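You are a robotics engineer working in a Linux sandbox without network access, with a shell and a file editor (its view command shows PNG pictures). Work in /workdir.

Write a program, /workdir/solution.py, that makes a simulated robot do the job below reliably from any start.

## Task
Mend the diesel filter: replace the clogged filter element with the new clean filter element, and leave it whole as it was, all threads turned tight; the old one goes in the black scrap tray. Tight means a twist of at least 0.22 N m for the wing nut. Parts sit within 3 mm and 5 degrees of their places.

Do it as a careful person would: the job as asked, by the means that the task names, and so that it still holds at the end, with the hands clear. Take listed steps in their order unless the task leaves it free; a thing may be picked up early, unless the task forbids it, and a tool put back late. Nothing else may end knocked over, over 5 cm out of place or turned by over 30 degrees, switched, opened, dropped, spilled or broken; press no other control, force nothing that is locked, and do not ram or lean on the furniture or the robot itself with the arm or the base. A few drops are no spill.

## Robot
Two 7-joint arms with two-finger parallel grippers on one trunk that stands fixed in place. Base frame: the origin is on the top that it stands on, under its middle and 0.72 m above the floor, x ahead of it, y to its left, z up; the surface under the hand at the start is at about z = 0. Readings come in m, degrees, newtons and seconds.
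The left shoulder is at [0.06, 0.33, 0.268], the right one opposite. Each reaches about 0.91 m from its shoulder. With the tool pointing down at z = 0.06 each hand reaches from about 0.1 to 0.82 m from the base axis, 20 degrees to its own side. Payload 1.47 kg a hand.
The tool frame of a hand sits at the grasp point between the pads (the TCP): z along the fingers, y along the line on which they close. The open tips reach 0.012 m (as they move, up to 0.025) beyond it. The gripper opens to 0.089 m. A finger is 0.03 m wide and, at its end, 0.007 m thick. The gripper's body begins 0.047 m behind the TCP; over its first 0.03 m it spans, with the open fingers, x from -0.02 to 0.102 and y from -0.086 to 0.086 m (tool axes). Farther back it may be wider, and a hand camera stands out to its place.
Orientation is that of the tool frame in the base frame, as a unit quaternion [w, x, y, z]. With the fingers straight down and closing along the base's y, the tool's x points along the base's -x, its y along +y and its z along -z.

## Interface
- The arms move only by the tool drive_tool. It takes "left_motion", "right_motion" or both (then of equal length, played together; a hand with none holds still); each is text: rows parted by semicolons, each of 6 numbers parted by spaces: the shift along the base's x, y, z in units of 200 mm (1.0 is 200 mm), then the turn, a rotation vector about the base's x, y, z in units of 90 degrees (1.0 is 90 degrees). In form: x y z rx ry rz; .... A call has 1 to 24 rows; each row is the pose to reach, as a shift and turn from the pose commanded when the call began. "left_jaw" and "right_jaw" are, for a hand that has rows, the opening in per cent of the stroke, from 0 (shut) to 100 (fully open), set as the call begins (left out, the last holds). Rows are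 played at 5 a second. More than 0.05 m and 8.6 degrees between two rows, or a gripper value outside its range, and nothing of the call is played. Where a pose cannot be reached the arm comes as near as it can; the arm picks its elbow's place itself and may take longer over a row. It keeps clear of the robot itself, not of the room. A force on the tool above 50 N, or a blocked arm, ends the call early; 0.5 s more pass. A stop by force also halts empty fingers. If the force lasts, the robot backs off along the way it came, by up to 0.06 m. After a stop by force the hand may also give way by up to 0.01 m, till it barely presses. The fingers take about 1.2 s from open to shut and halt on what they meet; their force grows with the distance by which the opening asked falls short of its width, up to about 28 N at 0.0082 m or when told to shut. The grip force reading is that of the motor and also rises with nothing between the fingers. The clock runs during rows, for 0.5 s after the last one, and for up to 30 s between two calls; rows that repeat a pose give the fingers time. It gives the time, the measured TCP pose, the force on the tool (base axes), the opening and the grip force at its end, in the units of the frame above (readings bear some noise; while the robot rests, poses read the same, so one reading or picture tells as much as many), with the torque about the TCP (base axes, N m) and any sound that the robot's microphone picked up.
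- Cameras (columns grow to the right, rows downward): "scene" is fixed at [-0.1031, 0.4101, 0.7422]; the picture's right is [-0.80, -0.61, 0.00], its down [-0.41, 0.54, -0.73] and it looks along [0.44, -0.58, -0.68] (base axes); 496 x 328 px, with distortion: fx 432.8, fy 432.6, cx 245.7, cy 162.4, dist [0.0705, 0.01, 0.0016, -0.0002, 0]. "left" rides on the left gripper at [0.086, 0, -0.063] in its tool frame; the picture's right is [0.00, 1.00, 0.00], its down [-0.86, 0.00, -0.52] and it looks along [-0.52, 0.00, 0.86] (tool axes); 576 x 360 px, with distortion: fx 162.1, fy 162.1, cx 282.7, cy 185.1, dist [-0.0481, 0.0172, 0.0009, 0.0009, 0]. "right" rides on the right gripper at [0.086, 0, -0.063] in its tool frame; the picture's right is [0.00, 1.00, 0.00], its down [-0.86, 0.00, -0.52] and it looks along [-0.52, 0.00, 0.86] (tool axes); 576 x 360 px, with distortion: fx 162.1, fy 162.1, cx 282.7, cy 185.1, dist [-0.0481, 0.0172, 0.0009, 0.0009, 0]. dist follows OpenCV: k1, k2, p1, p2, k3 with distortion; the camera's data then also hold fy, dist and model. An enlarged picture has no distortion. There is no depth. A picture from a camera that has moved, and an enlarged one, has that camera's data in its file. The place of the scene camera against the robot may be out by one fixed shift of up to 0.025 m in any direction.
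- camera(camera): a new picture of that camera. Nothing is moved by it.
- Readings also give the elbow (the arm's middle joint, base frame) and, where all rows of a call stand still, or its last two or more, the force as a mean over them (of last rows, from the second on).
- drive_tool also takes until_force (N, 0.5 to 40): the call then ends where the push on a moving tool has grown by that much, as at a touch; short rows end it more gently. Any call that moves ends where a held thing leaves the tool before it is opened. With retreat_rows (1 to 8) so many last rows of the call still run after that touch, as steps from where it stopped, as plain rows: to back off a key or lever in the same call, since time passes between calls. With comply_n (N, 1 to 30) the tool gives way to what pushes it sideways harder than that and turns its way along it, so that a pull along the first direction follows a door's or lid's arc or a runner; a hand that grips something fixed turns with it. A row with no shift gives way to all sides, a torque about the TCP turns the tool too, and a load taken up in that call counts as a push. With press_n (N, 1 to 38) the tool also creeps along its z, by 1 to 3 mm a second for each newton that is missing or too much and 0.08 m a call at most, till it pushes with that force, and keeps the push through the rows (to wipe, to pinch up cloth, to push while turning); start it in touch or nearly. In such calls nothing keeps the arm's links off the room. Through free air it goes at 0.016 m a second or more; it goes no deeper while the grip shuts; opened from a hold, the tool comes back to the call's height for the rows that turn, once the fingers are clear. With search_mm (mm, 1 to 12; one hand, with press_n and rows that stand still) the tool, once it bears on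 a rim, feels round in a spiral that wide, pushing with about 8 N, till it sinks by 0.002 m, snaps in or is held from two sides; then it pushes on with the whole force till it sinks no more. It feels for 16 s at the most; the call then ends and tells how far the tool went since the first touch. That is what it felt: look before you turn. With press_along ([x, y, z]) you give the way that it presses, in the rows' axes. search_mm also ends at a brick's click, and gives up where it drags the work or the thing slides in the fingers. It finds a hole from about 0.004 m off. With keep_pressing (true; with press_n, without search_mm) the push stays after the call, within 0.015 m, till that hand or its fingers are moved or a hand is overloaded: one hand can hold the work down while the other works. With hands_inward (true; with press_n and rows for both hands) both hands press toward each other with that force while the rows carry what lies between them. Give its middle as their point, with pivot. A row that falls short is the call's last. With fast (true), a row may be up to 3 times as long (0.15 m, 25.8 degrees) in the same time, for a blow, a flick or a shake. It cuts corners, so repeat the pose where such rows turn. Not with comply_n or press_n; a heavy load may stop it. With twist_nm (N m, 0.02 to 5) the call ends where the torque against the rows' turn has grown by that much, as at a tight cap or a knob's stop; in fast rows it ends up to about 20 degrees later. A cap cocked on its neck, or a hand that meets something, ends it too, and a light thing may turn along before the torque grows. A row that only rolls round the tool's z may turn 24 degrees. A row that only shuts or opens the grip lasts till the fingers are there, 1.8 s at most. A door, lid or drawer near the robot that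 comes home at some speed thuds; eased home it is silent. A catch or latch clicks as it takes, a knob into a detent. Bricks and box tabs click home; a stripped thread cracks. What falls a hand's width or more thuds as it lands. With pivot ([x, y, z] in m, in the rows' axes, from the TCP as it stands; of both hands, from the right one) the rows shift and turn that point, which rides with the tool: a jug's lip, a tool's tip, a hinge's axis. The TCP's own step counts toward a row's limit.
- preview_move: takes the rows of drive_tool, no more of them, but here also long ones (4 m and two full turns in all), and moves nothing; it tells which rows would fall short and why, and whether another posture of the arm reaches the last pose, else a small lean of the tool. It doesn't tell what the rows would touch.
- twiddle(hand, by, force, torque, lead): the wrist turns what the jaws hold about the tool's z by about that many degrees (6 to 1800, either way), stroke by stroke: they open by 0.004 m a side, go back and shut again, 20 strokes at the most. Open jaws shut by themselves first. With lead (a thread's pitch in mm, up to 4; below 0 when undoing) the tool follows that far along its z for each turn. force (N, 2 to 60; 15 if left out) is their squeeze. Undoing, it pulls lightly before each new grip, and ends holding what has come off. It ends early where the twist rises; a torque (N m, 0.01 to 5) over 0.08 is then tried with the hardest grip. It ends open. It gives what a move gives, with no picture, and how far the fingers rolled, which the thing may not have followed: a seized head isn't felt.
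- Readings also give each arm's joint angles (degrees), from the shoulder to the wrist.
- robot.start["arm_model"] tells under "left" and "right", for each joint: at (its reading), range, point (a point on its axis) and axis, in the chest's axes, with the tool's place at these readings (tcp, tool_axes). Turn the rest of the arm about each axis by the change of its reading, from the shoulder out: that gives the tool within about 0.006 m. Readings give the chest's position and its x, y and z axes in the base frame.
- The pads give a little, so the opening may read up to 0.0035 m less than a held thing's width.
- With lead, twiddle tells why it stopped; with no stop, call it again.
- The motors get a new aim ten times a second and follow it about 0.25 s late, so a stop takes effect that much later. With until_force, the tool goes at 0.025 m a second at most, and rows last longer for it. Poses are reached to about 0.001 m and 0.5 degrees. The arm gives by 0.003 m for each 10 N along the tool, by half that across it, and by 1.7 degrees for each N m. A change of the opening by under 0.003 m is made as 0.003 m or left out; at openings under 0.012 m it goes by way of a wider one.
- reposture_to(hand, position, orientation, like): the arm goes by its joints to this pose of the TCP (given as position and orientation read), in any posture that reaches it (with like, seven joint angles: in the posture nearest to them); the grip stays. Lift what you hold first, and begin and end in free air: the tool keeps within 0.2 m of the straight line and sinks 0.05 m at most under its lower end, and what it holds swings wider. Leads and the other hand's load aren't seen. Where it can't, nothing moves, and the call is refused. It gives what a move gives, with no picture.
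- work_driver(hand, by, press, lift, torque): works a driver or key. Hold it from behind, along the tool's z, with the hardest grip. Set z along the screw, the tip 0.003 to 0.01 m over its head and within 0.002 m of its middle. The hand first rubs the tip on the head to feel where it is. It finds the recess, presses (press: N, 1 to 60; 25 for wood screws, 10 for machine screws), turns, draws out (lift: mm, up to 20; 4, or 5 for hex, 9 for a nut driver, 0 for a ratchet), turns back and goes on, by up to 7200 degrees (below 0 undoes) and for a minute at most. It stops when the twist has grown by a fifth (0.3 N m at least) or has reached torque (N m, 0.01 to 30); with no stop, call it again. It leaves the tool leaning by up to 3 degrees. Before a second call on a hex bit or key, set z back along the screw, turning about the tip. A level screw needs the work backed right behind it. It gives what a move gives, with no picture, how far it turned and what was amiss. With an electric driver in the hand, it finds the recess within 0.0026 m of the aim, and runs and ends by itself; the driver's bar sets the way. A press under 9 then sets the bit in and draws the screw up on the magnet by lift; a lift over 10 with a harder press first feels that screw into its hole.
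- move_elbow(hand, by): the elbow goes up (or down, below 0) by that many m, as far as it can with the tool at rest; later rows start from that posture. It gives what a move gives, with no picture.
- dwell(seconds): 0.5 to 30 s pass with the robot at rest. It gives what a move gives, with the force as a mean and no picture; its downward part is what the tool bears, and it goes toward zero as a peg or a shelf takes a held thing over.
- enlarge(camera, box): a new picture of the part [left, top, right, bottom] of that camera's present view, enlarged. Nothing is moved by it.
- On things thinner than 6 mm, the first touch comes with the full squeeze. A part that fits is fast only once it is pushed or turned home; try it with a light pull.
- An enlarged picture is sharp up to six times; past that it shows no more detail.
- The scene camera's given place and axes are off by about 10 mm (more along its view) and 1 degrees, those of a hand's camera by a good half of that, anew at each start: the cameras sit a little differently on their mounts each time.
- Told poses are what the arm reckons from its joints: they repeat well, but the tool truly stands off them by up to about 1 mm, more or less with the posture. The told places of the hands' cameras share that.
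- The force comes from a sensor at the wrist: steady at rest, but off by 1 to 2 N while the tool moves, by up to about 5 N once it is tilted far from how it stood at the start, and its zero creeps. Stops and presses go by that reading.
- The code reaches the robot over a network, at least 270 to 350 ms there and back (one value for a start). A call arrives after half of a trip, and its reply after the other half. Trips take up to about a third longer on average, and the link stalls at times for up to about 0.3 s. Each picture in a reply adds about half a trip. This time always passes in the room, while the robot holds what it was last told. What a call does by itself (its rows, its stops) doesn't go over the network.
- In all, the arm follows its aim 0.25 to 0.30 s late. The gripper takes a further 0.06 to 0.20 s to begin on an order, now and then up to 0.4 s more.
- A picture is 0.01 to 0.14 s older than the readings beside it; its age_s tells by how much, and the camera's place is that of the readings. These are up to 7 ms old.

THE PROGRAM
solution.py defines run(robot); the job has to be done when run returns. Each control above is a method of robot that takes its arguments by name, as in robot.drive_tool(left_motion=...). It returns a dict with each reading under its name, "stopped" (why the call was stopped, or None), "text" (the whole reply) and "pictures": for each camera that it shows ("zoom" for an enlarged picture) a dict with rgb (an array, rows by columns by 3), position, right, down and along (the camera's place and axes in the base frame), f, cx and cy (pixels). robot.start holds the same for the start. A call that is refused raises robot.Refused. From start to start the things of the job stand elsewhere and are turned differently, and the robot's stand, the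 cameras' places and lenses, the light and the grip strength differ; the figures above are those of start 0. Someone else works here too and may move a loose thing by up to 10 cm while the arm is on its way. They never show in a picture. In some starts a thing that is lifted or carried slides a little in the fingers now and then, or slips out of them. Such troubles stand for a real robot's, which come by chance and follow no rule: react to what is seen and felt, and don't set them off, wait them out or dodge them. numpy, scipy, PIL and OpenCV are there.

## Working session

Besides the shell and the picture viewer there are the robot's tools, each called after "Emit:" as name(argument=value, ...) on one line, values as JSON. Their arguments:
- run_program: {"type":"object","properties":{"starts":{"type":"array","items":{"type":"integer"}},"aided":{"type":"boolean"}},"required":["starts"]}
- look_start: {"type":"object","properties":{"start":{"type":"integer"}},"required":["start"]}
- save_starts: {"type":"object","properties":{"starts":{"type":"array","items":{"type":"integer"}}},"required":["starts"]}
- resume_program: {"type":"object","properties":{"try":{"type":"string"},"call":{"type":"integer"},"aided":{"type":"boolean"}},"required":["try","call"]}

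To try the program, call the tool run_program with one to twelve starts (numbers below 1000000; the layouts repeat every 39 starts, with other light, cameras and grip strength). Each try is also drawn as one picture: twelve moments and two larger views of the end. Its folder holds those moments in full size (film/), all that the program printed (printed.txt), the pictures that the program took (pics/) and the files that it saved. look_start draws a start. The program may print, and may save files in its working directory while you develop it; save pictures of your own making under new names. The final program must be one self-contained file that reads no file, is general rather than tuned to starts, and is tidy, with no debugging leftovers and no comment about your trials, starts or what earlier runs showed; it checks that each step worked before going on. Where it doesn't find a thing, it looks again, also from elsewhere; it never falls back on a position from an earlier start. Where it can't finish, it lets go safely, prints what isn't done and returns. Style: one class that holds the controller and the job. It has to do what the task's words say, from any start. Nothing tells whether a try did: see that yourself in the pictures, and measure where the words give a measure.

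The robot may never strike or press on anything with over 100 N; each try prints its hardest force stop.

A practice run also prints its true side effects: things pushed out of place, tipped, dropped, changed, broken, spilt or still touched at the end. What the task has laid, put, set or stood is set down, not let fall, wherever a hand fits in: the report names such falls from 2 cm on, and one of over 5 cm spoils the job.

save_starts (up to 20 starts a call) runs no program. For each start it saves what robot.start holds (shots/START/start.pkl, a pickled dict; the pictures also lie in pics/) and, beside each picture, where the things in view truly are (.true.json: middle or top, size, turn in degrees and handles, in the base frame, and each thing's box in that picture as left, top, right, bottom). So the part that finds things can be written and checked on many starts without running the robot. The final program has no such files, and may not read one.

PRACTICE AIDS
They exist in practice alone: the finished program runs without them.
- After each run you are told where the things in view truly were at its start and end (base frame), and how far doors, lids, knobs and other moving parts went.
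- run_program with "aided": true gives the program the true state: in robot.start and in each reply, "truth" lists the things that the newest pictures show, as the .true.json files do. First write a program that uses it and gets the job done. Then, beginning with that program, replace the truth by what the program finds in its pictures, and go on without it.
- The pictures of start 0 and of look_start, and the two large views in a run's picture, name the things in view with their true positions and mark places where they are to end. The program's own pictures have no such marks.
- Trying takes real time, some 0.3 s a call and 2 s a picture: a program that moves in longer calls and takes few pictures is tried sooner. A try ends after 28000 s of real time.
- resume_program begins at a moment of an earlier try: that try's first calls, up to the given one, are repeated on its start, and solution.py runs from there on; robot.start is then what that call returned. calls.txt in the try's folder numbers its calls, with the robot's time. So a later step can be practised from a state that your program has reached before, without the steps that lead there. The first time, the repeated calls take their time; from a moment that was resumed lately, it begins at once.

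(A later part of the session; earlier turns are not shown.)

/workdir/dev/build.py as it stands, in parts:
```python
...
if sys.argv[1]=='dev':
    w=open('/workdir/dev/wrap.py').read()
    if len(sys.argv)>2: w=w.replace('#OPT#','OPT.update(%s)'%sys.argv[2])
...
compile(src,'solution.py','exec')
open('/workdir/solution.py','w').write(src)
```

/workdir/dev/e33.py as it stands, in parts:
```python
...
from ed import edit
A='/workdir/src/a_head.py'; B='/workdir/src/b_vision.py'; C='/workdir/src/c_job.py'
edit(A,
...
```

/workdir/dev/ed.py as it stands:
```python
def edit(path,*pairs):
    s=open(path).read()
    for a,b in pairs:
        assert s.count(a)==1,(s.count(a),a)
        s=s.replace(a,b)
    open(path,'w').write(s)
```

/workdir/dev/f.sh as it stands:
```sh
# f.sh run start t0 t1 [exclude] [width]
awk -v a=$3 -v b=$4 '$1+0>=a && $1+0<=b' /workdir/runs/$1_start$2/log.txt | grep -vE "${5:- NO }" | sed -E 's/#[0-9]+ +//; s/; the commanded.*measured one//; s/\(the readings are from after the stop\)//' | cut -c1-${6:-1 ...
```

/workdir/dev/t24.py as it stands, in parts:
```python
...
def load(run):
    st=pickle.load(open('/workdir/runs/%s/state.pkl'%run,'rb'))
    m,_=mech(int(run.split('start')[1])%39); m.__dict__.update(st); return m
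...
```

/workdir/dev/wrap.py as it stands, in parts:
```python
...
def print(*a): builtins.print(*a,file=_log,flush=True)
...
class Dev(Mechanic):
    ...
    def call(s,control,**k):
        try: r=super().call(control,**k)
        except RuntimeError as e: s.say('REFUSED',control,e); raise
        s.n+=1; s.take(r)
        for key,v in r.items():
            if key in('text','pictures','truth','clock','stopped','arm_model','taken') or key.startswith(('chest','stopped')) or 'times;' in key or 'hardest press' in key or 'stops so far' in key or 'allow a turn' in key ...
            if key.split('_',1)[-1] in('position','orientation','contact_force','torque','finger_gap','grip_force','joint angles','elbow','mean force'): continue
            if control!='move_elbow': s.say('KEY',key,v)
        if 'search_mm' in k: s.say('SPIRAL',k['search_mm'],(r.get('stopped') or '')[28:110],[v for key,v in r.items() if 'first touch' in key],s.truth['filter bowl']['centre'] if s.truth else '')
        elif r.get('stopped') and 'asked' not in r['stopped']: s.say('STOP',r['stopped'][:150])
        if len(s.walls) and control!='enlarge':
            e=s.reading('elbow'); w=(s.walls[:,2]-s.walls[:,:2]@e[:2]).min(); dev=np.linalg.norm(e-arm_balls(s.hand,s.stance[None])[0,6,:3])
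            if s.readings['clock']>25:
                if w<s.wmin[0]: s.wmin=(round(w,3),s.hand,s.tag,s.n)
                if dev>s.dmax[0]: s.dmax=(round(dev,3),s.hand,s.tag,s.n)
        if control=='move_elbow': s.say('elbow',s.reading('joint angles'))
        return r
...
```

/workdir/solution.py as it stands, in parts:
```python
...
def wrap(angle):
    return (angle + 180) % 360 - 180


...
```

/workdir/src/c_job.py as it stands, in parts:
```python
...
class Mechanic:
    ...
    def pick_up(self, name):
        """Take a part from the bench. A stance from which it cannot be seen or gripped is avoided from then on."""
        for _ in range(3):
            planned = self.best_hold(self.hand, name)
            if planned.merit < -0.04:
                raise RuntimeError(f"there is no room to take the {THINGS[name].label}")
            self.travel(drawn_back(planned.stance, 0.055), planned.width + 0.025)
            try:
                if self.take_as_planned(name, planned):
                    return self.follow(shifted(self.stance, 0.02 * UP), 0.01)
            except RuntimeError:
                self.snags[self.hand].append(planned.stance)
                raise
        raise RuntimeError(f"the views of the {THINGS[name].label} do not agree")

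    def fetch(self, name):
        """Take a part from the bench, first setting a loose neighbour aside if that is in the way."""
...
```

```bash
cd /workdir && sh dev/f.sh 042 153 535 640 zzzz 180 | head -50; echo; sh dev/f.sh 042 150 320 345 zzzz 180; sh dev/f.sh 042 150 795 870 " NO " 180 | head -50; grep -l "head pan" runs/*/log.txt; python3 - <<'E'
import pickle,glob
for f in sorted(glob.glob('shots/*/start.pkl')):
    d=pickle.load(open(f,'rb'))
    if any('head' in k for k in d): print(f,[k for k in d if 'head' in k])
E
```

```text
 538 fit[56] filter ok s=0.61 c=0.54 [258.8 -83.5 0.0] y14 t0 err=[-0.2 0.5 -0.0] tilt=0
 538 fit[56] lid ok s=0.55 c=0.94 [258.8 -83.5 45.7] y14 t0 err=[-0.2 -0.5 -0.8] tilt=0
 538 put_on nut
 538 choose nut {'right': (35, -7), 'left': (35, -7)}
 538 use right
 538 fetch nut
 538 pick_up nut
 538 hold fitting [280.2 120.7 26.5] roll -29 tilt 0 release 0 merit 35.0
 544 fit[57] nut ok s=0.57 c=0.54 [280.2 120.9 0.0] y93 t0 err=[0.2 -0.1 -0.5] tilt=0
 544 fit[57] nut NO s=0.19 c=0.28 [279.9 120.1 9.0] y21 t90 err=[4.1 -11.6 -3.0] tilt=0
 544 fit[57] nut NO s=0.21 c=0.35 [280.1 123.2 14.1] y18 t123 err=[3.1 -6.9 -4.2] tilt=0
 544 fit[57] nut NO s=0.22 c=0.42 [279.8 127.5 23.0] y-87 t180 err=[-0.2 6.5 -0.5] tilt=0
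 552 feel 3 to z 26.5 free p=[280.0 120.8 26.2] yaw=-87 roll=-29 tilt=0 F=[-0.6 -0.7 -0.6] Tz=0.00 gap=42.4 j3=21
 554 shut p=[280.1 121.6 26.1] yaw=-87 roll=-29 tilt=-0 F=[-0.6 -0.7 -0.3] Tz=0.02 gap=0.0 j3=21
 554 FAIL pick_up the fingers have missed their hold p=[280.1 121.6 26.1] yaw=-87 roll=-29 tilt=-0 F=[-0.6 -0.7 -0.3] Tz=0.02 gap=0.0 j3=21
 554 back_off
 556 TIGHT -29 right [280.1 121.6 26.1] [-86.8  -0.2]
 558 put_on nut
 558 choose nut {'right': (35, -7), 'left': (35, -7)}
 558 use left
 575 calibrate_camera
 601 mount [-7.6 1.4 -5.5 14.2 -0.6 0.7] score 0.63 err=[0.4 0.9 -0.0] tilt=0
 601 fetch nut
 601 pick_up nut
 601 hold fitting [280.2 120.9 26.5] roll 43 tilt 0 release 0 merit 31.6
 610 fit[64] nut NO s=0.08 c=0.01 [288.8 93.4 0.0] y169 t0 err=[-21.2 21.4 -0.5] tilt=0
 610 fit[64] nut NO s=0.04 c=0.01 [305.4 114.2 9.0] y-44 t90 err=[-12.5 33.9 -3.0] tilt=0
 610 fit[64] nut NO s=0.06 c=0.02 [303.9 89.3 14.1] y-148 t123 err=[-11.3 25.5 -4.2] tilt=0
 610 fit[64] nut NO s=0.02 c=0.01 [289.9 94.4 23.0] y-3 t180 err=[-20.1 22.4 -0.5] tilt=0
 610 fit[64] nut NO s=0.11 c=0.01 [286.4 105.0 13.0] y10 t110 err=[-20.7 22.7 -3.0] tilt=0
 610 fit[64] nut NO s=0.00 c=0.00 [266.4 127.2 0.0] y85 t0 err=[-43.6 55.2 -0.5] tilt=0
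 610 FAIL pick_up the wing nut is not where it was p=[280.5 120.6 82.4] yaw=-267 roll=43 tilt=-0 F=[ 0.3 -0.5  0.2] Tz=0.00 gap=42.8 j3=-9
 610 back_off
 628 put_on nut
 633 fit[65] nut NO s=0.14 c=0.18 [259.4 -83.1 137.5] y81 t0 err=[-50.6 -155.1 137.0] tilt=0
 633 fit[65] nut NO s=0.18 c=0.24 [257.4 -79.2 130.7] y124 t4 err=[-52.9 -150.5 130.1] tilt=0
 640 recognise nut
 640 fit[67] nut ok s=0.51 c=0.58 [311.4 71.7 0.0] y90 t0 err=[1.4 -0.3 -0.5] tilt=0
 640 fit[67] nut NO s=0.19 c=0.33 [317.6 65.1 9.0] y-137 t90 err=[-0.2 1.5 -3.0] tilt=0
 640 fit[67] nut ok s=0.35 c=0.33 [311.8 70.8 14.1] y-162 t123 err=[-1.3 7.9 -4.2] tilt=0
 640 fit[67] nut ok s=0.39 c=0.48 [312.8 67.2 23.0] y-97 t180 err=[2.8 -4.8 -0.5] tilt=0
 640 choose nut {'right': (35, -7), 'left': (35, -7)}
 640 use right

 320 feel 10 to z 187.1 free p=[186.9 46.8 188.0] yaw=-21 roll=-88 tilt=-0 F=[ 0.2 -0.1 -0.3] Tz=0.00 gap=17.9 j3=19
 320 fit[28] nut ok s=0.52 c=0.86 [187.6 46.4 161.2] y-21 t0 err=[1.5 -0.6 -0.3] tilt=1
 320 load [-0.6 -0.1 26.8]
 322 set_aside
 322 easiest right [349.9 160.6 26.9] roll -50 tilt 0 merit 35
 322 set_down
 329 KEY heard thud
 329 STOP stopped in row 6 (right hand): the held thing left the tool
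 329 FAIL set_down the part has slipped from the fingers p=[349.3 160.1 117.3] yaw=-70 roll=-50 tilt=-0 F=[-0.1 -0.2  0. ] Tz=0.01 gap=0.0 j3=13
 329 back_off
 333 take_off nut
 336 fit[29] nut NO s=0.08 c=0.20 [186.7 46.6 135.2] y173 t0 err=[-160.3 -110.4 134.7] tilt=0
 336 fit[29] nut NO s=0.18 c=0.36 [192.6 52.9 159.9] y-96 t8 err=[-153.7 -105.5 159.3] tilt=0
 344 recognise nut
 344 fit[31] nut ok s=0.46 c=0.59 [348.7 157.2 0.0] y99 t0 err=[1.7 0.2 -0.5] tilt=0
 344 fit[31] nut ok s=0.36 c=0.32 [349.0 156.0 14.1] y-174 t115 err=[0.6 9.3 -2.7] tilt=0
 344 fit[31] nut NO s=0.32 c=0.36 [349.0 155.7 14.1] y-172 t123 err=[0.7 8.2 -4.2] tilt=0
 344 fit[31] nut ok s=0.41 c=0.50 [349.7 150.9 23.0] y-82 t180 err=[2.7 -6.1 -0.5] tilt=0
 344 fit[32] nut NO s=0.18 c=0.02 [129.6 95.1 0.0] y22 t0 err=[-217.4 -61.9 -0.5] tilt=0
 344 fit[32] nut NO s=0.27 c=0.35 [104.8 91.9 9.0] y144 t90 err=[-235.5 -55.8 -3.0] tilt=0
 344 fit[32] nut NO s=0.22 c=0.04 [138.3 131.6 14.1] y8 t123 err=[-207.4 -35.0 -4.2] tilt=0
 344 fit[32] nut NO s=0.23 c=0.40 [111.1 110.1 23.0] y-91 t180 err=[-235.9 -46.9 -0.5] tilt=0
 344 fit[32] nut NO s=0.40 c=0.00 [146.1 91.1 8.2] y-110 t59 err=[-210.5 -63.5 2.2] tilt=0
 344 fit[33] nut NO s=0.05 c=0.94 [217.8 678.7 0.0] y131 t0 err=[-129.2 521.7 -0.5] tilt=0
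 344 fit[33] nut NO s=0.10 c=0.11 [228.6 639.3 9.0] y83 t90 err=[-107.0 480.9 -3.0] tilt=0
 344 fit[33] nut NO s=0.11 c=0.95 [220.2 677.8 14.1] y-121 t123 err=[-135.1 525.7 -4.2] tilt=0
 344 fit[33] nut NO s=0.11 c=0.20 [210.6 641.7 23.0] y-55 t180 err=[-136.4 484.7 -0.5] tilt=0
 344 fit[33] nut NO s=0.15 c=1.03 [245.8 670.8 6.2] y99 t44 err=[-102.3 521.6 2.5] tilt=0
 344 fit[34] nut NO s=0.03 c=0.00 [18.9 595.5 0.0] y87 t0 err=[-328.1 438.5 -0.5] tilt=0
 344 fit[34] nut NO s=0.05 c=0.00 [27.8 600.0 9.0] y-24 t90 err=[-323.8 432.5 -3.0] tilt=0
 344 fit[34] nut NO s=0.04 c=0.00 [5.3 563.5 14.1] y19 t123 err=[-338.5 397.4 -4.2] tilt=0
 344 fit[34] nut NO s=0.02 c=0.00 [18.2 562.6 23.0] y-72 t180 err=[-328.8 405.6 -0.5] tilt=0
 344 fit[34] nut NO s=0.16 c=0.00 [25.1 601.9 13.7] y-106 t70 err=[-332.4 442.4 5.6] tilt=0
 344 fit[35] nut NO s=0.14 c=0.50 [434.2 -162.5 0.0] y7 t0 err=[87.2 -319.5 -0.5] tilt=0
 344 fit[35] nut NO s=0.33 c=0.24 [431.8 -182.8 9.0] y96 t90 err=[96.3 -338.6 -3.0] tilt=0
 344 fit[35] nut NO s=0.19 c=0.72 [427.2 -156.9 14.1] y47 t123 err=[87.3 -320.4 -4.2] tilt=0
 344 fit[35] nut NO s=0.18 c=0.79 [431.9 -153.8 23.0] y-86 t180 err=[84.9 -310.8 -0.5] tilt=0
 344 fit[35] nut NO s=0.38 c=0.10 [425.3 -163.2 68.8] y107 t86 err=[89.7 -319.1 57.7] tilt=0
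 344 fit[36] nut NO s=0.14 c=0.47 [430.2 -92.9 0.0] y81 t0 err=[83.2 -249.9 -0.5] tilt=0
 344 fit[36] nut NO s=0.25 c=0.46 [425.9 -100.4 9.0] y129 t90 err=[87.8 -250.2 -3.0] tilt=0
 344 fit[36] nut NO s=0.20 c=0.86 [427.0 -73.9 14.1] y92 t123 err=[89.6 -230.6 -4.2] tilt=0
 344 fit[36] nut NO s=0.18 c=0.54 [429.0 -93.1 23.0] y-109 t180 err=[82.0 -250.1 -0.5] tilt=0
 344 fit[36] nut NO s=0.26 c=0.48 [428.5 -94.8 27.3] y102 t127 err=[82.7 -242.8 8.4] tilt=0
 344 fit[37] nut NO s=0.14 c=0.87 [413.7 -1.7 0.0] y137 t0 err=[66.7 -158.7 -0.5] tilt=0
 344 fit[37] nut NO s=0.23 c=1.02 [404.7 -1.0 9.0] y94 t90 err=[69.1 -157.3 -3.0] tilt=0
 344 fit[37] nut NO s=0.17 c=0.87 [413.4 15.0 14.1] y136 t123 err=[73.1 -135.1 -4.2] tilt=0
 344 fit[37] nut NO s=0.19 c=0.70 [409.8 29.7 23.0] y-69 t180 err=[62.8 -127.3 -0.5] tilt=0
 344 fit[37] nut NO s=0.20 c=0.86 [412.1 3.9 27.3] y162 t105 err=[64.3 -142.0 12.3] tilt=0
 344 fit[38] nut NO s=0.10 c=0.02 [236.5 124.6 7.0] y119 t0 err=[-110.5 -32.4 6.5] tilt=0
 344 fit[38] nut NO s=0.19 c=0.01 [245.0 121.4 16.0] y-74 t90 err=[-113.0 -38.8 4.0] tilt=0
 344 fit[38] nut NO s=0.22 c=0.02 [220.6 126.3 21.1] y4 t123 err=[-125.6 -40.3 2.8] tilt=0
 344 fit[38] nut NO s=0.13 c=0.03 [241.2 115.9 30.0] y-42 t180 err=[-105.8 -41.1 6.5] tilt=0
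 344 fit[38] nut NO s=0.28 c=0.02 [255.0 102.8 48.9] y-80 t83 err=[-103.4 -54.8 38.3] tilt=0
 344 fit[39] nut NO s=0.08 c=0.21 [315.3 660.5 0.0] y70 t0 err=[-31.7 503.5 -0.5] tilt=0
 344 fit[39] nut NO s=0.09 c=0.19 [300.5 654.7 9.0] y51 t90 err=[-37.5 490.5 -3.0] tilt=0
 344 fit[39] nut NO s=0.10 c=0.85 [292.4 677.5 14.1] y-108 t123 err=[-63.8 523.4 -4.2] tilt=0
 344 fit[39] nut NO s=0.09 c=0.19 [316.4 641.7 23.0] y-62 t180 err=[-30.6 484.7 -0.5] tilt=0
 344 fit[39] nut NO s=0.12 c=0.65 [298.0 669.8 6.1] y-65 t45 err=[-51.5 520.4 2.3] tilt=0
 344 fit[40] nut NO s=0.21 c=0.72 [214.0 4.3 7.0] y59 t0 err=[-133.0 -152.7 6.5] tilt=0
 344 fit[40] nut NO s=0.22 c=0.88 [211.1 -7.9 16.0] y-152 t90 err=[-141.2 -154.7 4.0] tilt=0
 344 fit[40] nut NO s=0.23 c=0.76 [217.6 3.7 21.1] y-90 t123 err=[-139.0 -153.3 2.8] tilt=0
 344 fit[40] nut NO s=0.22 c=0.69 [215.2 1.4 30.0] y-98 t180 err=[-131.8 -155.6 6.5] tilt=0
 344 fit[40] nut NO s=0.42 c=0.71 [235.6 -10.8 74.7] y-111 t156 err=[-115.2 -165.0 52.2] tilt=0
 344 fit[41] nut NO s=0.22 c=0.44 [146.7 3.8 7.0] y34 t0 err=[-200.3 -153.2 6.5] tilt=0
 344 fit[41] nut NO s=0.26 c=0.53 [144.9 21.7 16.0] y56 t90 err=[-192.6 -141.7 4.0] tilt=0
 344 fit[41] nut NO s=0.22 c=0.46 [138.5 21.2 21.1] y79 t123 err=[-199.1 -137.7 2.8] tilt=0
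 344 fit[41] nut NO s=0.21 c=0.57 [154.0 0.9 30.0] y-37 t180 err=[-193.0 -156.1 6.5] tilt=0
 344 fit[41] nut NO s=0.38 c=0.50 [171.5 15.0 34.4] y-40 t104 err=[-178.4 -152.8 19.5] tilt=0
 344 fit[42] nut NO s=0.19 c=0.46 [208.3 92.4 7.0] y116 t0 err=[-138.7 -64.6 6.5] tilt=0
 344 fit[42] nut NO s=0.18 c=0.01 [244.9 121.2 16.0] y-73 t90 err=[-113.1 -39.1 4.0] tilt=0
 344 fit[42] nut NO s=0.22 c=0.02 [221.4 126.6 21.1] y5 t123 err=[-124.8 -40.0 2.8] tilt=0
 344 fit[42] nut NO s=0.17 c=0.48 [211.7 84.8 30.0] y-41 t180 err=[-135.3 -72.2 6.5] tilt=0
 344 fit[42] nut NO s=0.29 c=0.02 [251.9 107.9 39.0] y-82 t84 err=[-106.5 -49.5 28.3] tilt=0
 344 fit[43] nut NO s=0.18 c=0.02 [133.1 91.7 7.0] y82 t0 err=[-213.9 -65.3 6.5] tilt=0
 344 fit[43] nut NO s=0.26 c=0.08 [125.6 76.8 16.0] y174 t90 err=[-220.2 -68.8 4.0] tilt=0
 344 fit[43] nut NO s=0.20 c=0.27 [125.0 121.7 21.1] y-30 t123 err=[-226.8 -43.6 2.8] tilt=0
 344 fit[43] nut NO s=0.20 c=0.40 [116.6 107.2 30.0] y-97 t180 err=[-230.4 -49.8 6.5] tilt=0
 344 fit[43] nut NO s=0.34 c=0.00 [137.9 78.0 10.6] y-146 t60 err=[-213.7 -70.2 4.3] tilt=0
 344 take_off lid
 344 choose lid {'right': (35, 35), 'left': (35, 35)}
 344 use right
 344 lift_from_stud lid
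 795 fit[73] filter ok s=0.63 c=0.52 [186.9 46.2 0.0] y95 t0 err=[-0.1 0.2 -0.0] tilt=0
 795 fit[73] lid ok s=0.59 c=0.94 [186.9 46.2 46.0] y95 t0 err=[0.9 0.2 -0.5] tilt=0
 795 put_on nut
 795 choose nut {'right': (35, 5), 'left': (35, 15)}
 795 use right
 795 fetch nut
 795 pick_up nut
 795 hold fitting [348.7 157.2 26.5] roll -39 tilt 0 release 0 merit 33.7
 801 fit[74] nut ok s=0.58 c=0.58 [347.5 156.8 0.0] y99 t0 err=[0.5 -0.2 -0.5] tilt=0
 809 feel 3 to z 26.5 free p=[347.3 156.8 26.8] yaw=-81 roll=-39 tilt=0 F=[ 0.1 -0.5  0.2] Tz=0.00 gap=42.3 j3=11
 811 shut p=[347.3 156.8 26.8] yaw=-81 roll=-39 tilt=0 F=[0.1 0.  0.1] Tz=0.00 gap=0.0 j3=11
 811 FAIL pick_up the fingers have missed their hold p=[347.3 156.8 26.8] yaw=-81 roll=-39 tilt=0 F=[0.1 0.  0.1] Tz=0.00 gap=0.0 j3=11
 811 back_off
 813 TIGHT -28 right [347.3 156.8 26.8] [-81.1   0.2]
 816 put_on nut
 816 choose nut {'right': (35, 5), 'left': (35, 15)}
 816 use right
 816 fetch nut
 816 pick_up nut
 816 hold fitting [347.5 156.8 26.5] roll 141 tilt 0 release 0 merit 28.7
 827 FAIL pick_up the wing nut is not where it was p=[347.2 157.2 81.4] yaw=-261 roll=141 tilt=0 F=[-0.4 -0.2 -0.1] Tz=0.00 gap=42.8 j3=-8
 827 back_off
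 850 elbow [ 45.4 -31.7  -9.8 113.7  -5.1  97.5   6.5]
 850 put_on nut
 863 recognise nut
 863 fit[78] nut ok s=0.51 c=0.63 [357.4 94.0 0.0] y98 t0 err=[1.4 0.0 -0.5] tilt=0
 863 fit[78] nut ok s=0.35 c=0.34 [357.4 93.2 14.1] y-167 t123 err=[-0.7 8.6 -4.2] tilt=0
 863 fit[78] nut ok s=0.48 c=0.56 [358.1 89.0 23.0] y-82 t180 err=[2.1 -5.0 -0.5] tilt=0
 863 choose nut {'right': (35, 5), 'left': (35, 15)}
 863 use right
 863 fetch nut
 863 pick_up nut
 863 hold moving [357.4 94.0 32.6] roll -115 tilt 0 release 0 merit -2.0
runs/042_start156/log.txt
```

View /workdir/runs/042_start156/film.png

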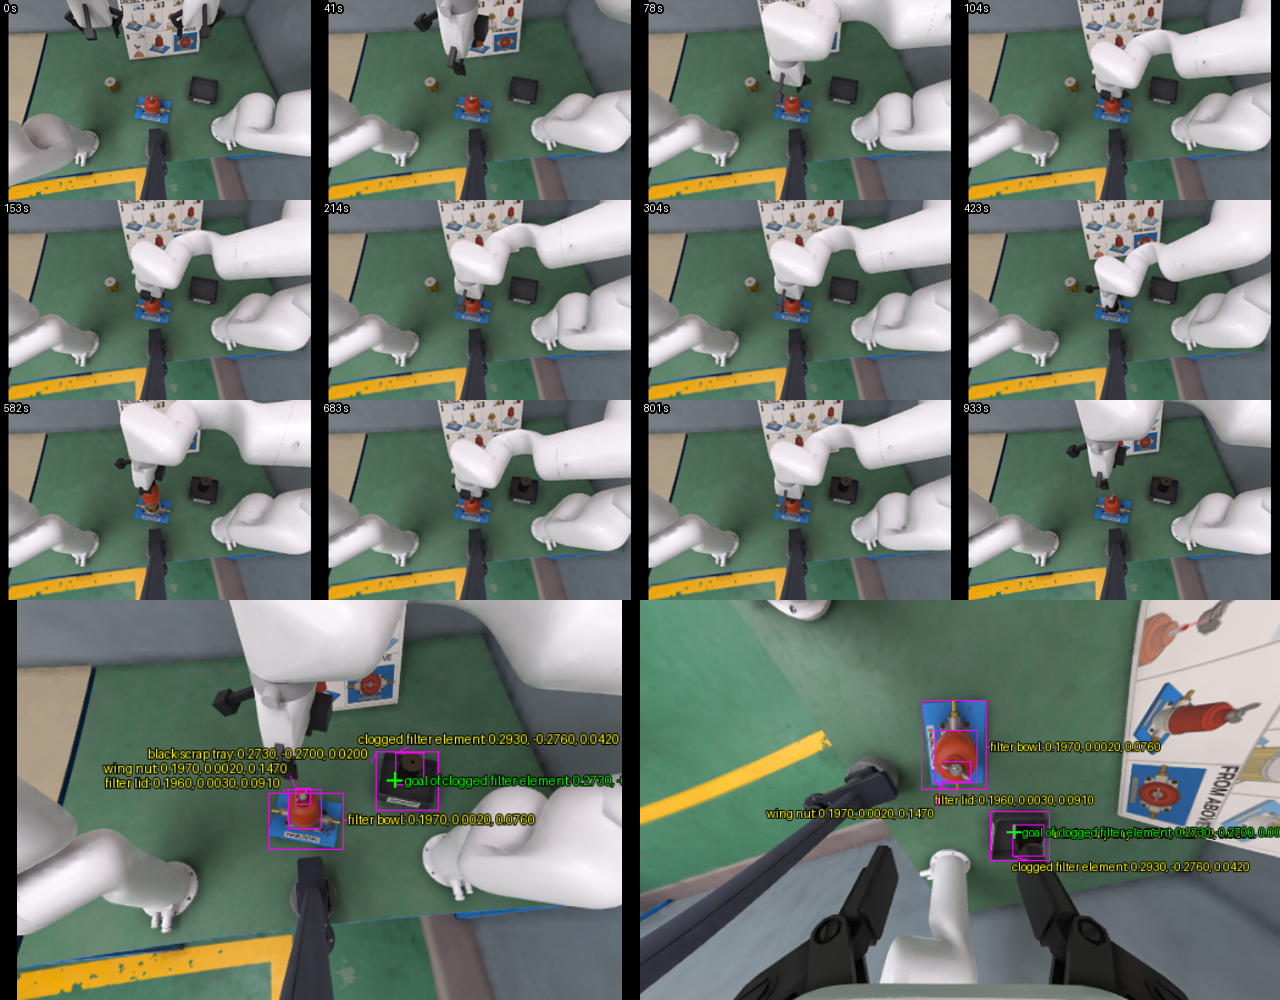

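```bash
cd /workdir && python3 - <<'E'
import sys; sys.path.insert(0,'dev')
from ed import edit
edit('src/c_job.py',
('''                self.snags[self.hand].append(planned.stance)
                raise
''','''                self.snags[self.hand].append(planned.stance)
                if self.gap < 0.002:        # the fingers have shut on nothing, so the part has to be looked for
                    self.found.pop(name, None)
                raise
'''))
edit('dev/wrap.py',("key.startswith(('chest','stopped'))","key.startswith(('chest','stopped','head'))"))
E
python3 dev/build.py final && python3 - <<'E'
import ast,re,collections
src=open('/workdir/solution.py').read()
print(len(src.splitlines()),'lines; longest',max(map(len,src.splitlines())))
tree=ast.parse(src)
names=collections.Counter(re.findall(r'[A-Za-z_][A-Za-z_0-9]*',re.sub(r'""".*?"""','',re.sub(r'#.*','',src),flags=re.S)))
for n in ast.walk(tree):
    if isinstance(n,(ast.FunctionDef,ast.ClassDef)) and names[n.name]<2: print('unused def',n.name)
for n in tree.body:
    if isinstance(n,ast.Assign):
        for t in ast.walk(n.targets[0]):
            if isinstance(t,ast.Name) and names[t.id]<2: print('unused const',t.id)
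    if isinstance(n,(ast.Import,ast.ImportFrom)):
        for a in n.names:
            if names[a.asname or a.name]<2: print('unused import',a.name)
for f in ast.walk(tree):
    if isinstance(f,ast.FunctionDef):
        st={n.id for n in ast.walk(f) if isinstance(n,ast.Name) and isinstance(n.ctx,ast.Store)}|{a.arg for a in f.args.args}
        ld={n.id for n in ast.walk(f) if isinstance(n,ast.Name) and isinstance(n.ctx,ast.Load)}
        if st-ld-{'_','self'}: print(f.name,'unused',st-ld-{'_','self'})
print([n.name for n in tree.body if isinstance(n,ast.ClassDef)], re.findall(r'open\(|pickle|truth|import os|print\(.*',src))
E
```

```text
1580 lines; longest 120
unused def run
unused def __init__
['Mechanic'] ['print(f"Trying again: {trouble}.")', 'print(f"The hand could not be taken clear: {trouble}.")', 'print("The filter has its clean element and is tight; the clogged element is in the scrap tray.")', 'print(f"Giving up: {trouble}. Not done: {\', \'.join(step[0] for step in steps)}.")']
```

Emit:
run_program(starts=[195,196,197,198,199,200,201,202,203,204,205,206])

```text
start 195: the program ran to its end; ended at 948 s after 478 calls; force stops 0; side effects: none; picture: runs/043_start195/film.png
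truly, at the start (base frame, m): filter bowl middle [0.197, 0.002, 0.076], turned -107.0 degrees; clean filter element middle [0.344, 0.205, 0.038], turned 158.0 degrees; filter lid middle [0.197, 0.002, 0.091], turned -107.0 degrees; wing nut middle [0.197, 0.002, 0.147], turned -107.0 degrees; scrap top [0.273, -0.27, 0.004], turned -109.0 degrees; black scrap tray middle [0.273, -0.27, 0.02], turned -109.0 degrees; leaflet middle [0.632, -0.092, 0.133], turned -88.0 degrees
truly, at the end (base frame, m): filter bowl middle [0.195, 0.003, 0.076], turned -107.0 degrees; clean filter element middle [0.194, 0.003, 0.06], turned 163.0 degrees; filter lid middle [0.195, 0.003, 0.091], turned -112.0 degrees; wing nut middle [0.195, 0.003, 0.147], turned -48.0 degrees; clogged filter element middle [0.294, -0.275, 0.042], turned -162.0 degrees; scrap top [0.273, -0.27, 0.004], turned -109.0 degrees; black scrap tray middle [0.273, -0.27, 0.02], turned -109.0 degrees
Trying again: the fingers have missed their hold.
The filter has its clean element and is tight; the clogged element is in the scrap tray.

start 196: the program ran to its end; ended at 1063 s after 535 calls; force stops 0; side effects: none; picture: runs/043_start196/film.png
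truly, at the start (base frame, m): filter bowl middle [0.332, -0.25, 0.076], turned -54.0 degrees; clean filter element middle [0.052, -0.139, 0.038], turned 26.0 degrees; filter lid middle [0.332, -0.25, 0.091], turned -54.0 degrees; wing nut middle [0.332, -0.25, 0.147], turned -54.0 degrees; scrap top [0.483, -0.424, 0.004], turned -29.0 degrees; leaflet middle [0.511, -0.021, 0.133], turned -29.0 degrees; black scrap tray middle [0.483, -0.424, 0.02], turned -29.0 degrees
truly, at the end (base frame, m): filter bowl middle [0.332, -0.25, 0.076], turned -54.0 degrees; clean filter element middle [0.332, -0.25, 0.06], turned 144.0 degrees; brass clamp cup middle [0.332, -0.25, 0.105], turned -51.0 degrees; filter lid middle [0.333, -0.25, 0.091], turned -52.0 degrees; wing nut middle [0.332, -0.25, 0.147], turned 82.0 degrees; clogged filter element middle [0.484, -0.425, 0.042], turned -89.0 degrees; scrap top [0.483, -0.424, 0.004], turned -29.0 degrees; leaflet middle [0.511, -0.021, 0.133], turned -29.0 degrees; black scrap tray middle [0.483, -0.424, 0.02], turned -29.0 degrees
Trying again: the part has slipped from the fingers.
Trying again: the clean element is not where it was.
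The filter has its clean element and is tight; the clogged element is in the scrap tray.

start 197: the program ran to its end; ended at 980 s after 499 calls; force stops 0; side effects: none; picture: runs/043_start197/film.png
truly, at the start (base frame, m): filter bowl middle [0.135, -0.161, 0.076], turned -150.0 degrees; clean filter element middle [0.088, 0.077, 0.038], turned -137.0 degrees; filter lid middle [0.135, -0.161, 0.091], turned -150.0 degrees; wing nut middle [0.135, -0.161, 0.147], turned -150.0 degrees; scrap top [0.258, -0.456, 0.004], turned -94.0 degrees; leaflet middle [0.512, -0.275, 0.133], turned -104.0 degrees; black scrap tray middle [0.258, -0.456, 0.02], turned -94.0 degrees
truly, at the end (base frame, m): filter bowl middle [0.136, -0.161, 0.076], turned -150.0 degrees; filter lid middle [0.136, -0.161, 0.091], turned -149.0 degrees; wing nut middle [0.136, -0.161, 0.147], turned -52.0 degrees; clogged filter element middle [0.258, -0.455, 0.042], turned 95.0 degrees; scrap top [0.258, -0.456, 0.004], turned -94.0 degrees
The filter has its clean element and is tight; the clogged element is in the scrap tray.

start 198: the program ran to its end; ended at 976 s after 502 calls; force stops 0; side effects: none; picture: runs/043_start198/film.png
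truly, at the start (base frame, m): filter bowl middle [0.196, -0.031, 0.076], turned -140.0 degrees; clean filter element middle [0.286, 0.177, 0.038], turned -66.0 degrees; filter lid middle [0.196, -0.031, 0.091], turned -140.0 degrees; wing nut middle [0.196, -0.031, 0.147], turned -140.0 degrees; scrap top [0.249, -0.294, 0.004], turned -85.0 degrees; black scrap tray middle [0.249, -0.294, 0.02], turned -85.0 degrees; leaflet middle [0.623, -0.004, 0.133], turned -75.0 degrees
truly, at the end (base frame, m): filter bowl middle [0.195, -0.031, 0.076], turned -140.0 degrees; clean filter element middle [0.195, -0.031, 0.06], turned -67.0 degrees; filter lid middle [0.195, -0.031, 0.091], turned -140.0 degrees; wing nut middle [0.195, -0.031, 0.147], turned -54.0 degrees; clogged filter element middle [0.27, -0.271, 0.042], turned 164.0 degrees; scrap top [0.249, -0.294, 0.004], turned -85.0 degrees; black scrap tray middle [0.249, -0.294, 0.02], turned -85.0 degrees
The filter has its clean element and is tight; the clogged element is in the scrap tray.

start 199: the program ran to its end; ended at 959 s after 509 calls; force stops 0; side effects: none; picture: runs/043_start199/film.png
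truly, at the start (base frame, m): filter bowl middle [0.162, 0.014, 0.076], turned -106.0 degrees; clean filter element middle [0.347, 0.088, 0.038], turned -55.0 degrees; filter lid middle [0.162, 0.014, 0.091], turned -106.0 degrees; wing nut middle [0.162, 0.014, 0.147], turned -106.0 degrees; scrap top [0.368, -0.241, 0.004], turned -99.0 degrees; black scrap tray middle [0.368, -0.241, 0.02], turned -99.0 degrees; leaflet middle [0.63, 0.038, 0.133], turned -106.0 degrees
truly, at the end (base frame, m): filter bowl middle [0.161, 0.014, 0.076], turned -106.0 degrees; clean filter element middle [0.161, 0.015, 0.06], turned -61.0 degrees; filter lid middle [0.161, 0.015, 0.091], turned -60.0 degrees; wing nut middle [0.161, 0.014, 0.147], turned -46.0 degrees; clogged filter element middle [0.37, -0.24, 0.042], turned -151.0 degrees; scrap top [0.368, -0.241, 0.004], turned -99.0 degrees
Trying again: the part has slipped from the fingers.
Trying again: the part has slipped from the fingers.
The filter has its clean element and is tight; the clogged element is in the scrap tray.

start 200: the program ran to its end; ended at 996 s after 498 calls; force stops 0; side effects: none; picture: runs/043_start200/film.png
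truly, at the start (base frame, m): filter bowl middle [0.196, -0.139, 0.076], turned -92.0 degrees; clean filter element middle [0.215, 0.031, 0.038], turned -29.0 degrees; filter lid middle [0.196, -0.139, 0.091], turned -92.0 degrees; wing nut middle [0.196, -0.139, 0.147], turned -92.0 degrees; scrap top [0.319, -0.341, 0.004], turned -60.0 degrees; black scrap tray middle [0.319, -0.341, 0.02], turned -60.0 degrees; leaflet middle [0.586, -0.134, 0.133], turned -75.0 degrees
truly, at the end (base frame, m): filter bowl middle [0.196, -0.139, 0.076], turned -92.0 degrees; clean filter element middle [0.197, -0.139, 0.06], turned -42.0 degrees; filter lid middle [0.197, -0.139, 0.091], turned 1.0 degrees; wing nut middle [0.196, -0.139, 0.147], turned -79.0 degrees; clogged filter element middle [0.319, -0.341, 0.042], turned -141.0 degrees; scrap top [0.319, -0.341, 0.004], turned -60.0 degrees; black scrap tray middle [0.319, -0.341, 0.02], turned -60.0 degrees
Trying again: the lid is not where it was.
The filter has its clean element and is tight; the clogged element is in the scrap tray.

start 201: the program ran to its end; ended at 963 s after 515 calls; force stops 0; side effects: none; picture: runs/043_start201/film.png
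truly, at the start (base frame, m): filter bowl middle [0.24, -0.246, 0.076], turned -132.0 degrees; clean filter element middle [0.176, -0.02, 0.038], turned -93.0 degrees; filter lid middle [0.24, -0.246, 0.091], turned -132.0 degrees; wing nut middle [0.24, -0.246, 0.147], turned -132.0 degrees; scrap top [0.265, -0.462, 0.004], turned -88.0 degrees; black scrap tray middle [0.265, -0.462, 0.02], turned -88.0 degrees; leaflet middle [0.559, -0.102, 0.133], turned -108.0 degrees
truly, at the end (base frame, m): filter bowl middle [0.241, -0.246, 0.076], turned -133.0 degrees; clean filter element middle [0.241, -0.246, 0.06], turned -116.0 degrees; filter lid middle [0.241, -0.246, 0.091], turned -126.0 degrees; wing nut middle [0.241, -0.246, 0.147], turned -95.0 degrees; clogged filter element middle [0.266, -0.462, 0.042], turned 177.0 degrees; scrap top [0.265, -0.462, 0.004], turned -88.0 degrees; black scrap tray middle [0.265, -0.462, 0.02], turned -88.0 degrees; leaflet middle [0.559, -0.102, 0.133], turned -108.0 degrees
Trying again: the fingers have missed their hold.
The filter has its clean element and is tight; the clogged element is in the scrap tray.

start 202: the program ran to its end; ended at 962 s after 496 calls; force stops 0; side effects: none; picture: runs/043_start202/film.png
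truly, at the start (base frame, m): filter bowl middle [0.236, -0.167, 0.076], turned -5.0 degrees; clean filter element middle [0.196, 0.006, 0.038], turned 75.0 degrees; filter lid middle [0.236, -0.167, 0.091], turned -5.0 degrees; wing nut middle [0.236, -0.167, 0.147], turned -5.0 degrees; scrap top [0.325, -0.495, 0.004], turned -119.0 degrees; black scrap tray middle [0.325, -0.495, 0.02], turned -119.0 degrees; leaflet middle [0.583, -0.311, 0.133], turned -106.0 degrees
truly, at the end (base frame, m): filter bowl middle [0.235, -0.167, 0.076], turned -5.0 degrees; clean filter element middle [0.235, -0.166, 0.06], turned 30.0 degrees; filter lid middle [0.236, -0.167, 0.091], turned -1.0 degrees; wing nut middle [0.235, -0.167, 0.147], turned 112.0 degrees; clogged filter element middle [0.327, -0.496, 0.042], turned -75.0 degrees; scrap top [0.325, -0.495, 0.004], turned -119.0 degrees; leaflet middle [0.583, -0.311, 0.133], turned -106.0 degrees
Trying again: the fingers have missed their hold.
The filter has its clean element and is tight; the clogged element is in the scrap tray.

start 203: the program ran to its end; ended at 1016 s after 526 calls; force stops 0; side effects: none; picture: runs/043_start203/film.png
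truly, at the start (base frame, m): filter bowl middle [0.195, 0.075, 0.076], turned -64.0 degrees; clean filter element middle [0.37, 0.116, 0.038], turned 147.0 degrees; filter lid middle [0.195, 0.075, 0.091], turned -64.0 degrees; wing nut middle [0.195, 0.075, 0.147], turned -64.0 degrees; scrap top [0.222, -0.18, 0.004], turned -60.0 degrees; leaflet middle [0.588, 0.024, 0.133], turned -109.0 degrees; black scrap tray middle [0.222, -0.18, 0.02], turned -60.0 degrees
truly, at the end (base frame, m): filter bowl middle [0.195, 0.075, 0.076], turned -64.0 degrees; clean filter element middle [0.195, 0.075, 0.06], turned 123.0 degrees; filter lid middle [0.196, 0.075, 0.091], turned -64.0 degrees; wing nut middle [0.195, 0.075, 0.147], turned -49.0 degrees; clogged filter element middle [0.239, -0.173, 0.042], turned -79.0 degrees; scrap top [0.222, -0.18, 0.004], turned -60.0 degrees; black scrap tray middle [0.222, -0.18, 0.02], turned -60.0 degrees
The filter has its clean element and is tight; the clogged element is in the scrap tray.

start 204: the program ran to its end; ended at 1076 s after 548 calls; force stops 0; side effects: none; picture: runs/043_start204/film.png
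truly, at the start (base frame, m): filter bowl middle [0.177, 0.005, 0.076], turned -70.0 degrees; clean filter element middle [0.095, 0.185, 0.038], turned -51.0 degrees; filter lid middle [0.177, 0.005, 0.091], turned -70.0 degrees; wing nut middle [0.177, 0.005, 0.147], turned -70.0 degrees; scrap top [0.091, -0.192, 0.004], turned -90.0 degrees; leaflet middle [0.486, 0.144, 0.133], turned -80.0 degrees
truly, at the end (base frame, m): filter bowl middle [0.177, 0.005, 0.076], turned -70.0 degrees; clean filter element middle [0.177, 0.005, 0.06], turned -148.0 degrees; filter lid middle [0.177, 0.006, 0.091], turned -76.0 degrees; wing nut middle [0.177, 0.005, 0.147], turned -45.0 degrees; clogged filter element middle [0.073, -0.173, 0.042], turned -48.0 degrees; scrap top [0.091, -0.192, 0.004], turned -90.0 degrees; black scrap tray middle [0.091, -0.192, 0.02], turned -90.0 degrees; leaflet middle [0.486, 0.144, 0.133], turned -80.0 degrees
The filter has its clean element and is tight; the clogged element is in the scrap tray.

start 205: the program ran to its end; ended at 984 s after 496 calls; force stops 0; side effects: none; picture: runs/043_start205/film.png
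truly, at the start (base frame, m): filter bowl middle [0.178, -0.041, 0.076], turned -82.0 degrees; clean filter element middle [0.267, 0.15, 0.038], turned -166.0 degrees; filter lid middle [0.178, -0.041, 0.091], turned -82.0 degrees; wing nut middle [0.178, -0.041, 0.147], turned -82.0 degrees; scrap top [0.23, -0.233, 0.004], turned -80.0 degrees; leaflet middle [0.551, -0.128, 0.133], turned -93.0 degrees; black scrap tray middle [0.23, -0.233, 0.02], turned -80.0 degrees
truly, at the end (base frame, m): filter bowl middle [0.178, -0.041, 0.076], turned -82.0 degrees; clean filter element middle [0.178, -0.04, 0.06], turned -168.0 degrees; filter lid middle [0.177, -0.041, 0.091], turned -81.0 degrees; wing nut middle [0.178, -0.041, 0.147], turned -52.0 degrees; clogged filter element middle [0.249, -0.209, 0.042], turned -122.0 degrees; scrap top [0.23, -0.233, 0.004], turned -80.0 degrees; black scrap tray middle [0.23, -0.233, 0.02], turned -80.0 degrees; leaflet middle [0.551, -0.128, 0.133], turned -93.0 degrees
The filter has its clean element and is tight; the clogged element is in the scrap tray.

start 206: the program ran to its end; ended at 973 s after 488 calls; force stops 0; side effects: none; picture: runs/043_start206/film.png
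truly, at the start (base frame, m): filter bowl middle [0.212, -0.012, 0.076], turned -74.0 degrees; clean filter element middle [0.161, 0.148, 0.038], turned -39.0 degrees; filter lid middle [0.212, -0.012, 0.091], turned -74.0 degrees; wing nut middle [0.212, -0.012, 0.147], turned -74.0 degrees; scrap top [0.241, -0.246, 0.004], turned -59.0 degrees; leaflet middle [0.555, -0.101, 0.133], turned -89.0 degrees; black scrap tray middle [0.241, -0.246, 0.02], turned -59.0 degrees
truly, at the end (base frame, m): filter bowl middle [0.213, -0.011, 0.076], turned -75.0 degrees; clean filter element middle [0.213, -0.011, 0.06], turned -53.0 degrees; filter lid middle [0.213, -0.011, 0.091], turned -75.0 degrees; wing nut middle [0.213, -0.011, 0.147], turned 124.0 degrees; clogged filter element middle [0.271, -0.251, 0.042], turned -120.0 degrees; scrap top [0.241, -0.246, 0.004], turned -59.0 degrees; black scrap tray middle [0.241, -0.246, 0.02], turned -59.0 degrees; leaflet middle [0.555, -0.101, 0.133], turned -89.0 degrees
Trying again: the part has slipped from the fingers.
The filter has its clean element and is tight; the clogged element is in the scrap tray.
```

```bash
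cd /workdir; ls runs/043_start195 runs/043_start195/film; ls runs/043_start195/pics | head -8; cat runs/043_start195/printed.txt; for s in 195 201 202; do echo "== $s"; grep -n "camera" runs/043_start$s/calls.txt | tr '\n' ';'; echo; done
```

```text
runs/043_start195:
calls.txt
film
film.png
pics
printed.txt
solution.py

runs/043_start195/film:
00_0s.png
01_40s.png
02_77s.png
03_114s.png
04_160s.png
05_227s.png
06_319s.png
07_441s.png
08_614s.png
09_721s.png
10_847s.png
11_948s.png
000_left.json
000_left.png
000_right.json
000_right.png
000_scene.json
000_scene.png
001_right.json
001_right.png
Trying again: the fingers have missed their hold.
The filter has its clean element and is tight; the clogged element is in the scrap tray.
== 195
1:1 0.3 s camera;2:2 0.8 s camera;10:10 19.1 s camera;16:16 29.9 s camera;18:18 34.4 s camera;254:254 510.3 s camera;
== 201
1:1 0.2 s camera;2:2 0.6 s camera;10:10 18.1 s camera;15:15 25.0 s camera;17:17 29.4 s camera;293:293 551.4 s camera;
== 202
1:1 0.2 s camera;2:2 0.7 s camera;10:10 19.3 s camera;19:19 31.1 s camera;21:21 35.6 s camera;240:240 463.2 s camera;
```

View /workdir/runs/043_start197/film.png

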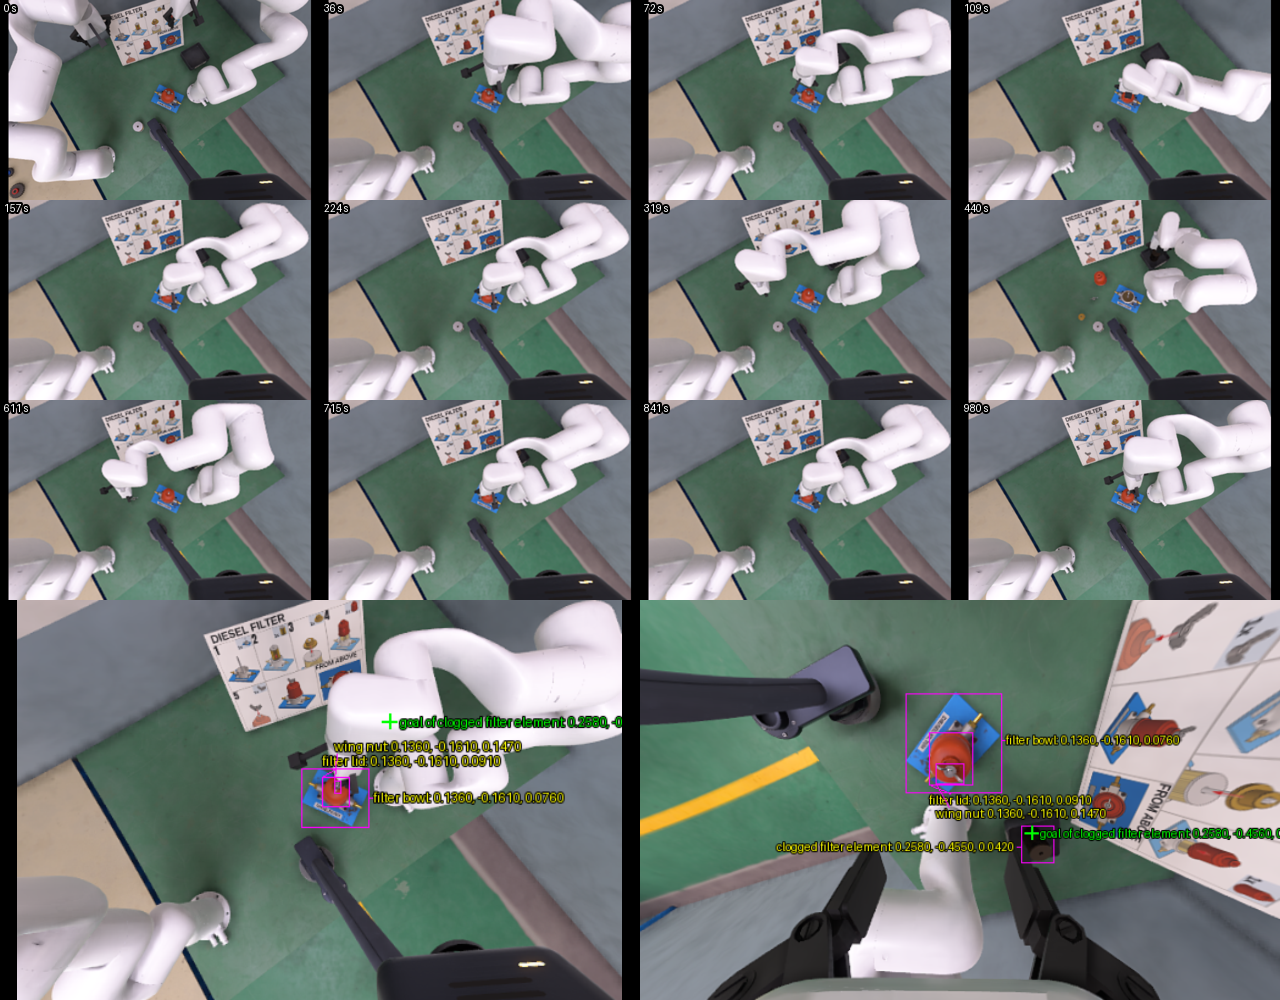

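```bash
cd /workdir && python3 - <<'E'
import glob,json,cv2,numpy as np
rows=[]
for s in (195,201,202):
    fs=sorted(f for f in glob.glob(f'runs/043_start{s}/pics/*.png') if not f.split('/')[-1].startswith('000'))
    whole=[i for i,f in enumerate(fs) if 'zoom' not in f]
    k=whole[-1]; print(s,[f.split('/')[-1] for f in fs[k-2:k+3]])
    rows.append(np.hstack([cv2.resize(cv2.imread(f),(352,220)) for f in fs[k-2:k+3]]))
    j=json.load(open(fs[k-2].replace('.png','.json'))); 
    for f in (fs[k-2],fs[k+2]):
        j=json.load(open(f.replace('.png','.json'))); print(np.round(j['position'],3) if 'position' in j else j.keys())
cv2.imwrite('dev/m.png',np.vstack(rows))
E
```

```text
195 ['287_zoom.png', '295_zoom.png', '298_right.png', '299_zoom.png', '302_zoom.png']
[ 0.543 -0.365  0.147]
[ 0.51  -0.368  0.147]
201 ['324_zoom.png', '335_zoom.png', '338_right.png', '339_zoom.png', '343_zoom.png']
[ 0.553 -0.453  0.217]
[ 0.491 -0.504  0.216]
202 ['272_zoom.png', '279_zoom.png', '283_right.png', '284_zoom.png', '287_zoom.png']
[0.235 0.088 0.202]
[0.229 0.176 0.202]
```

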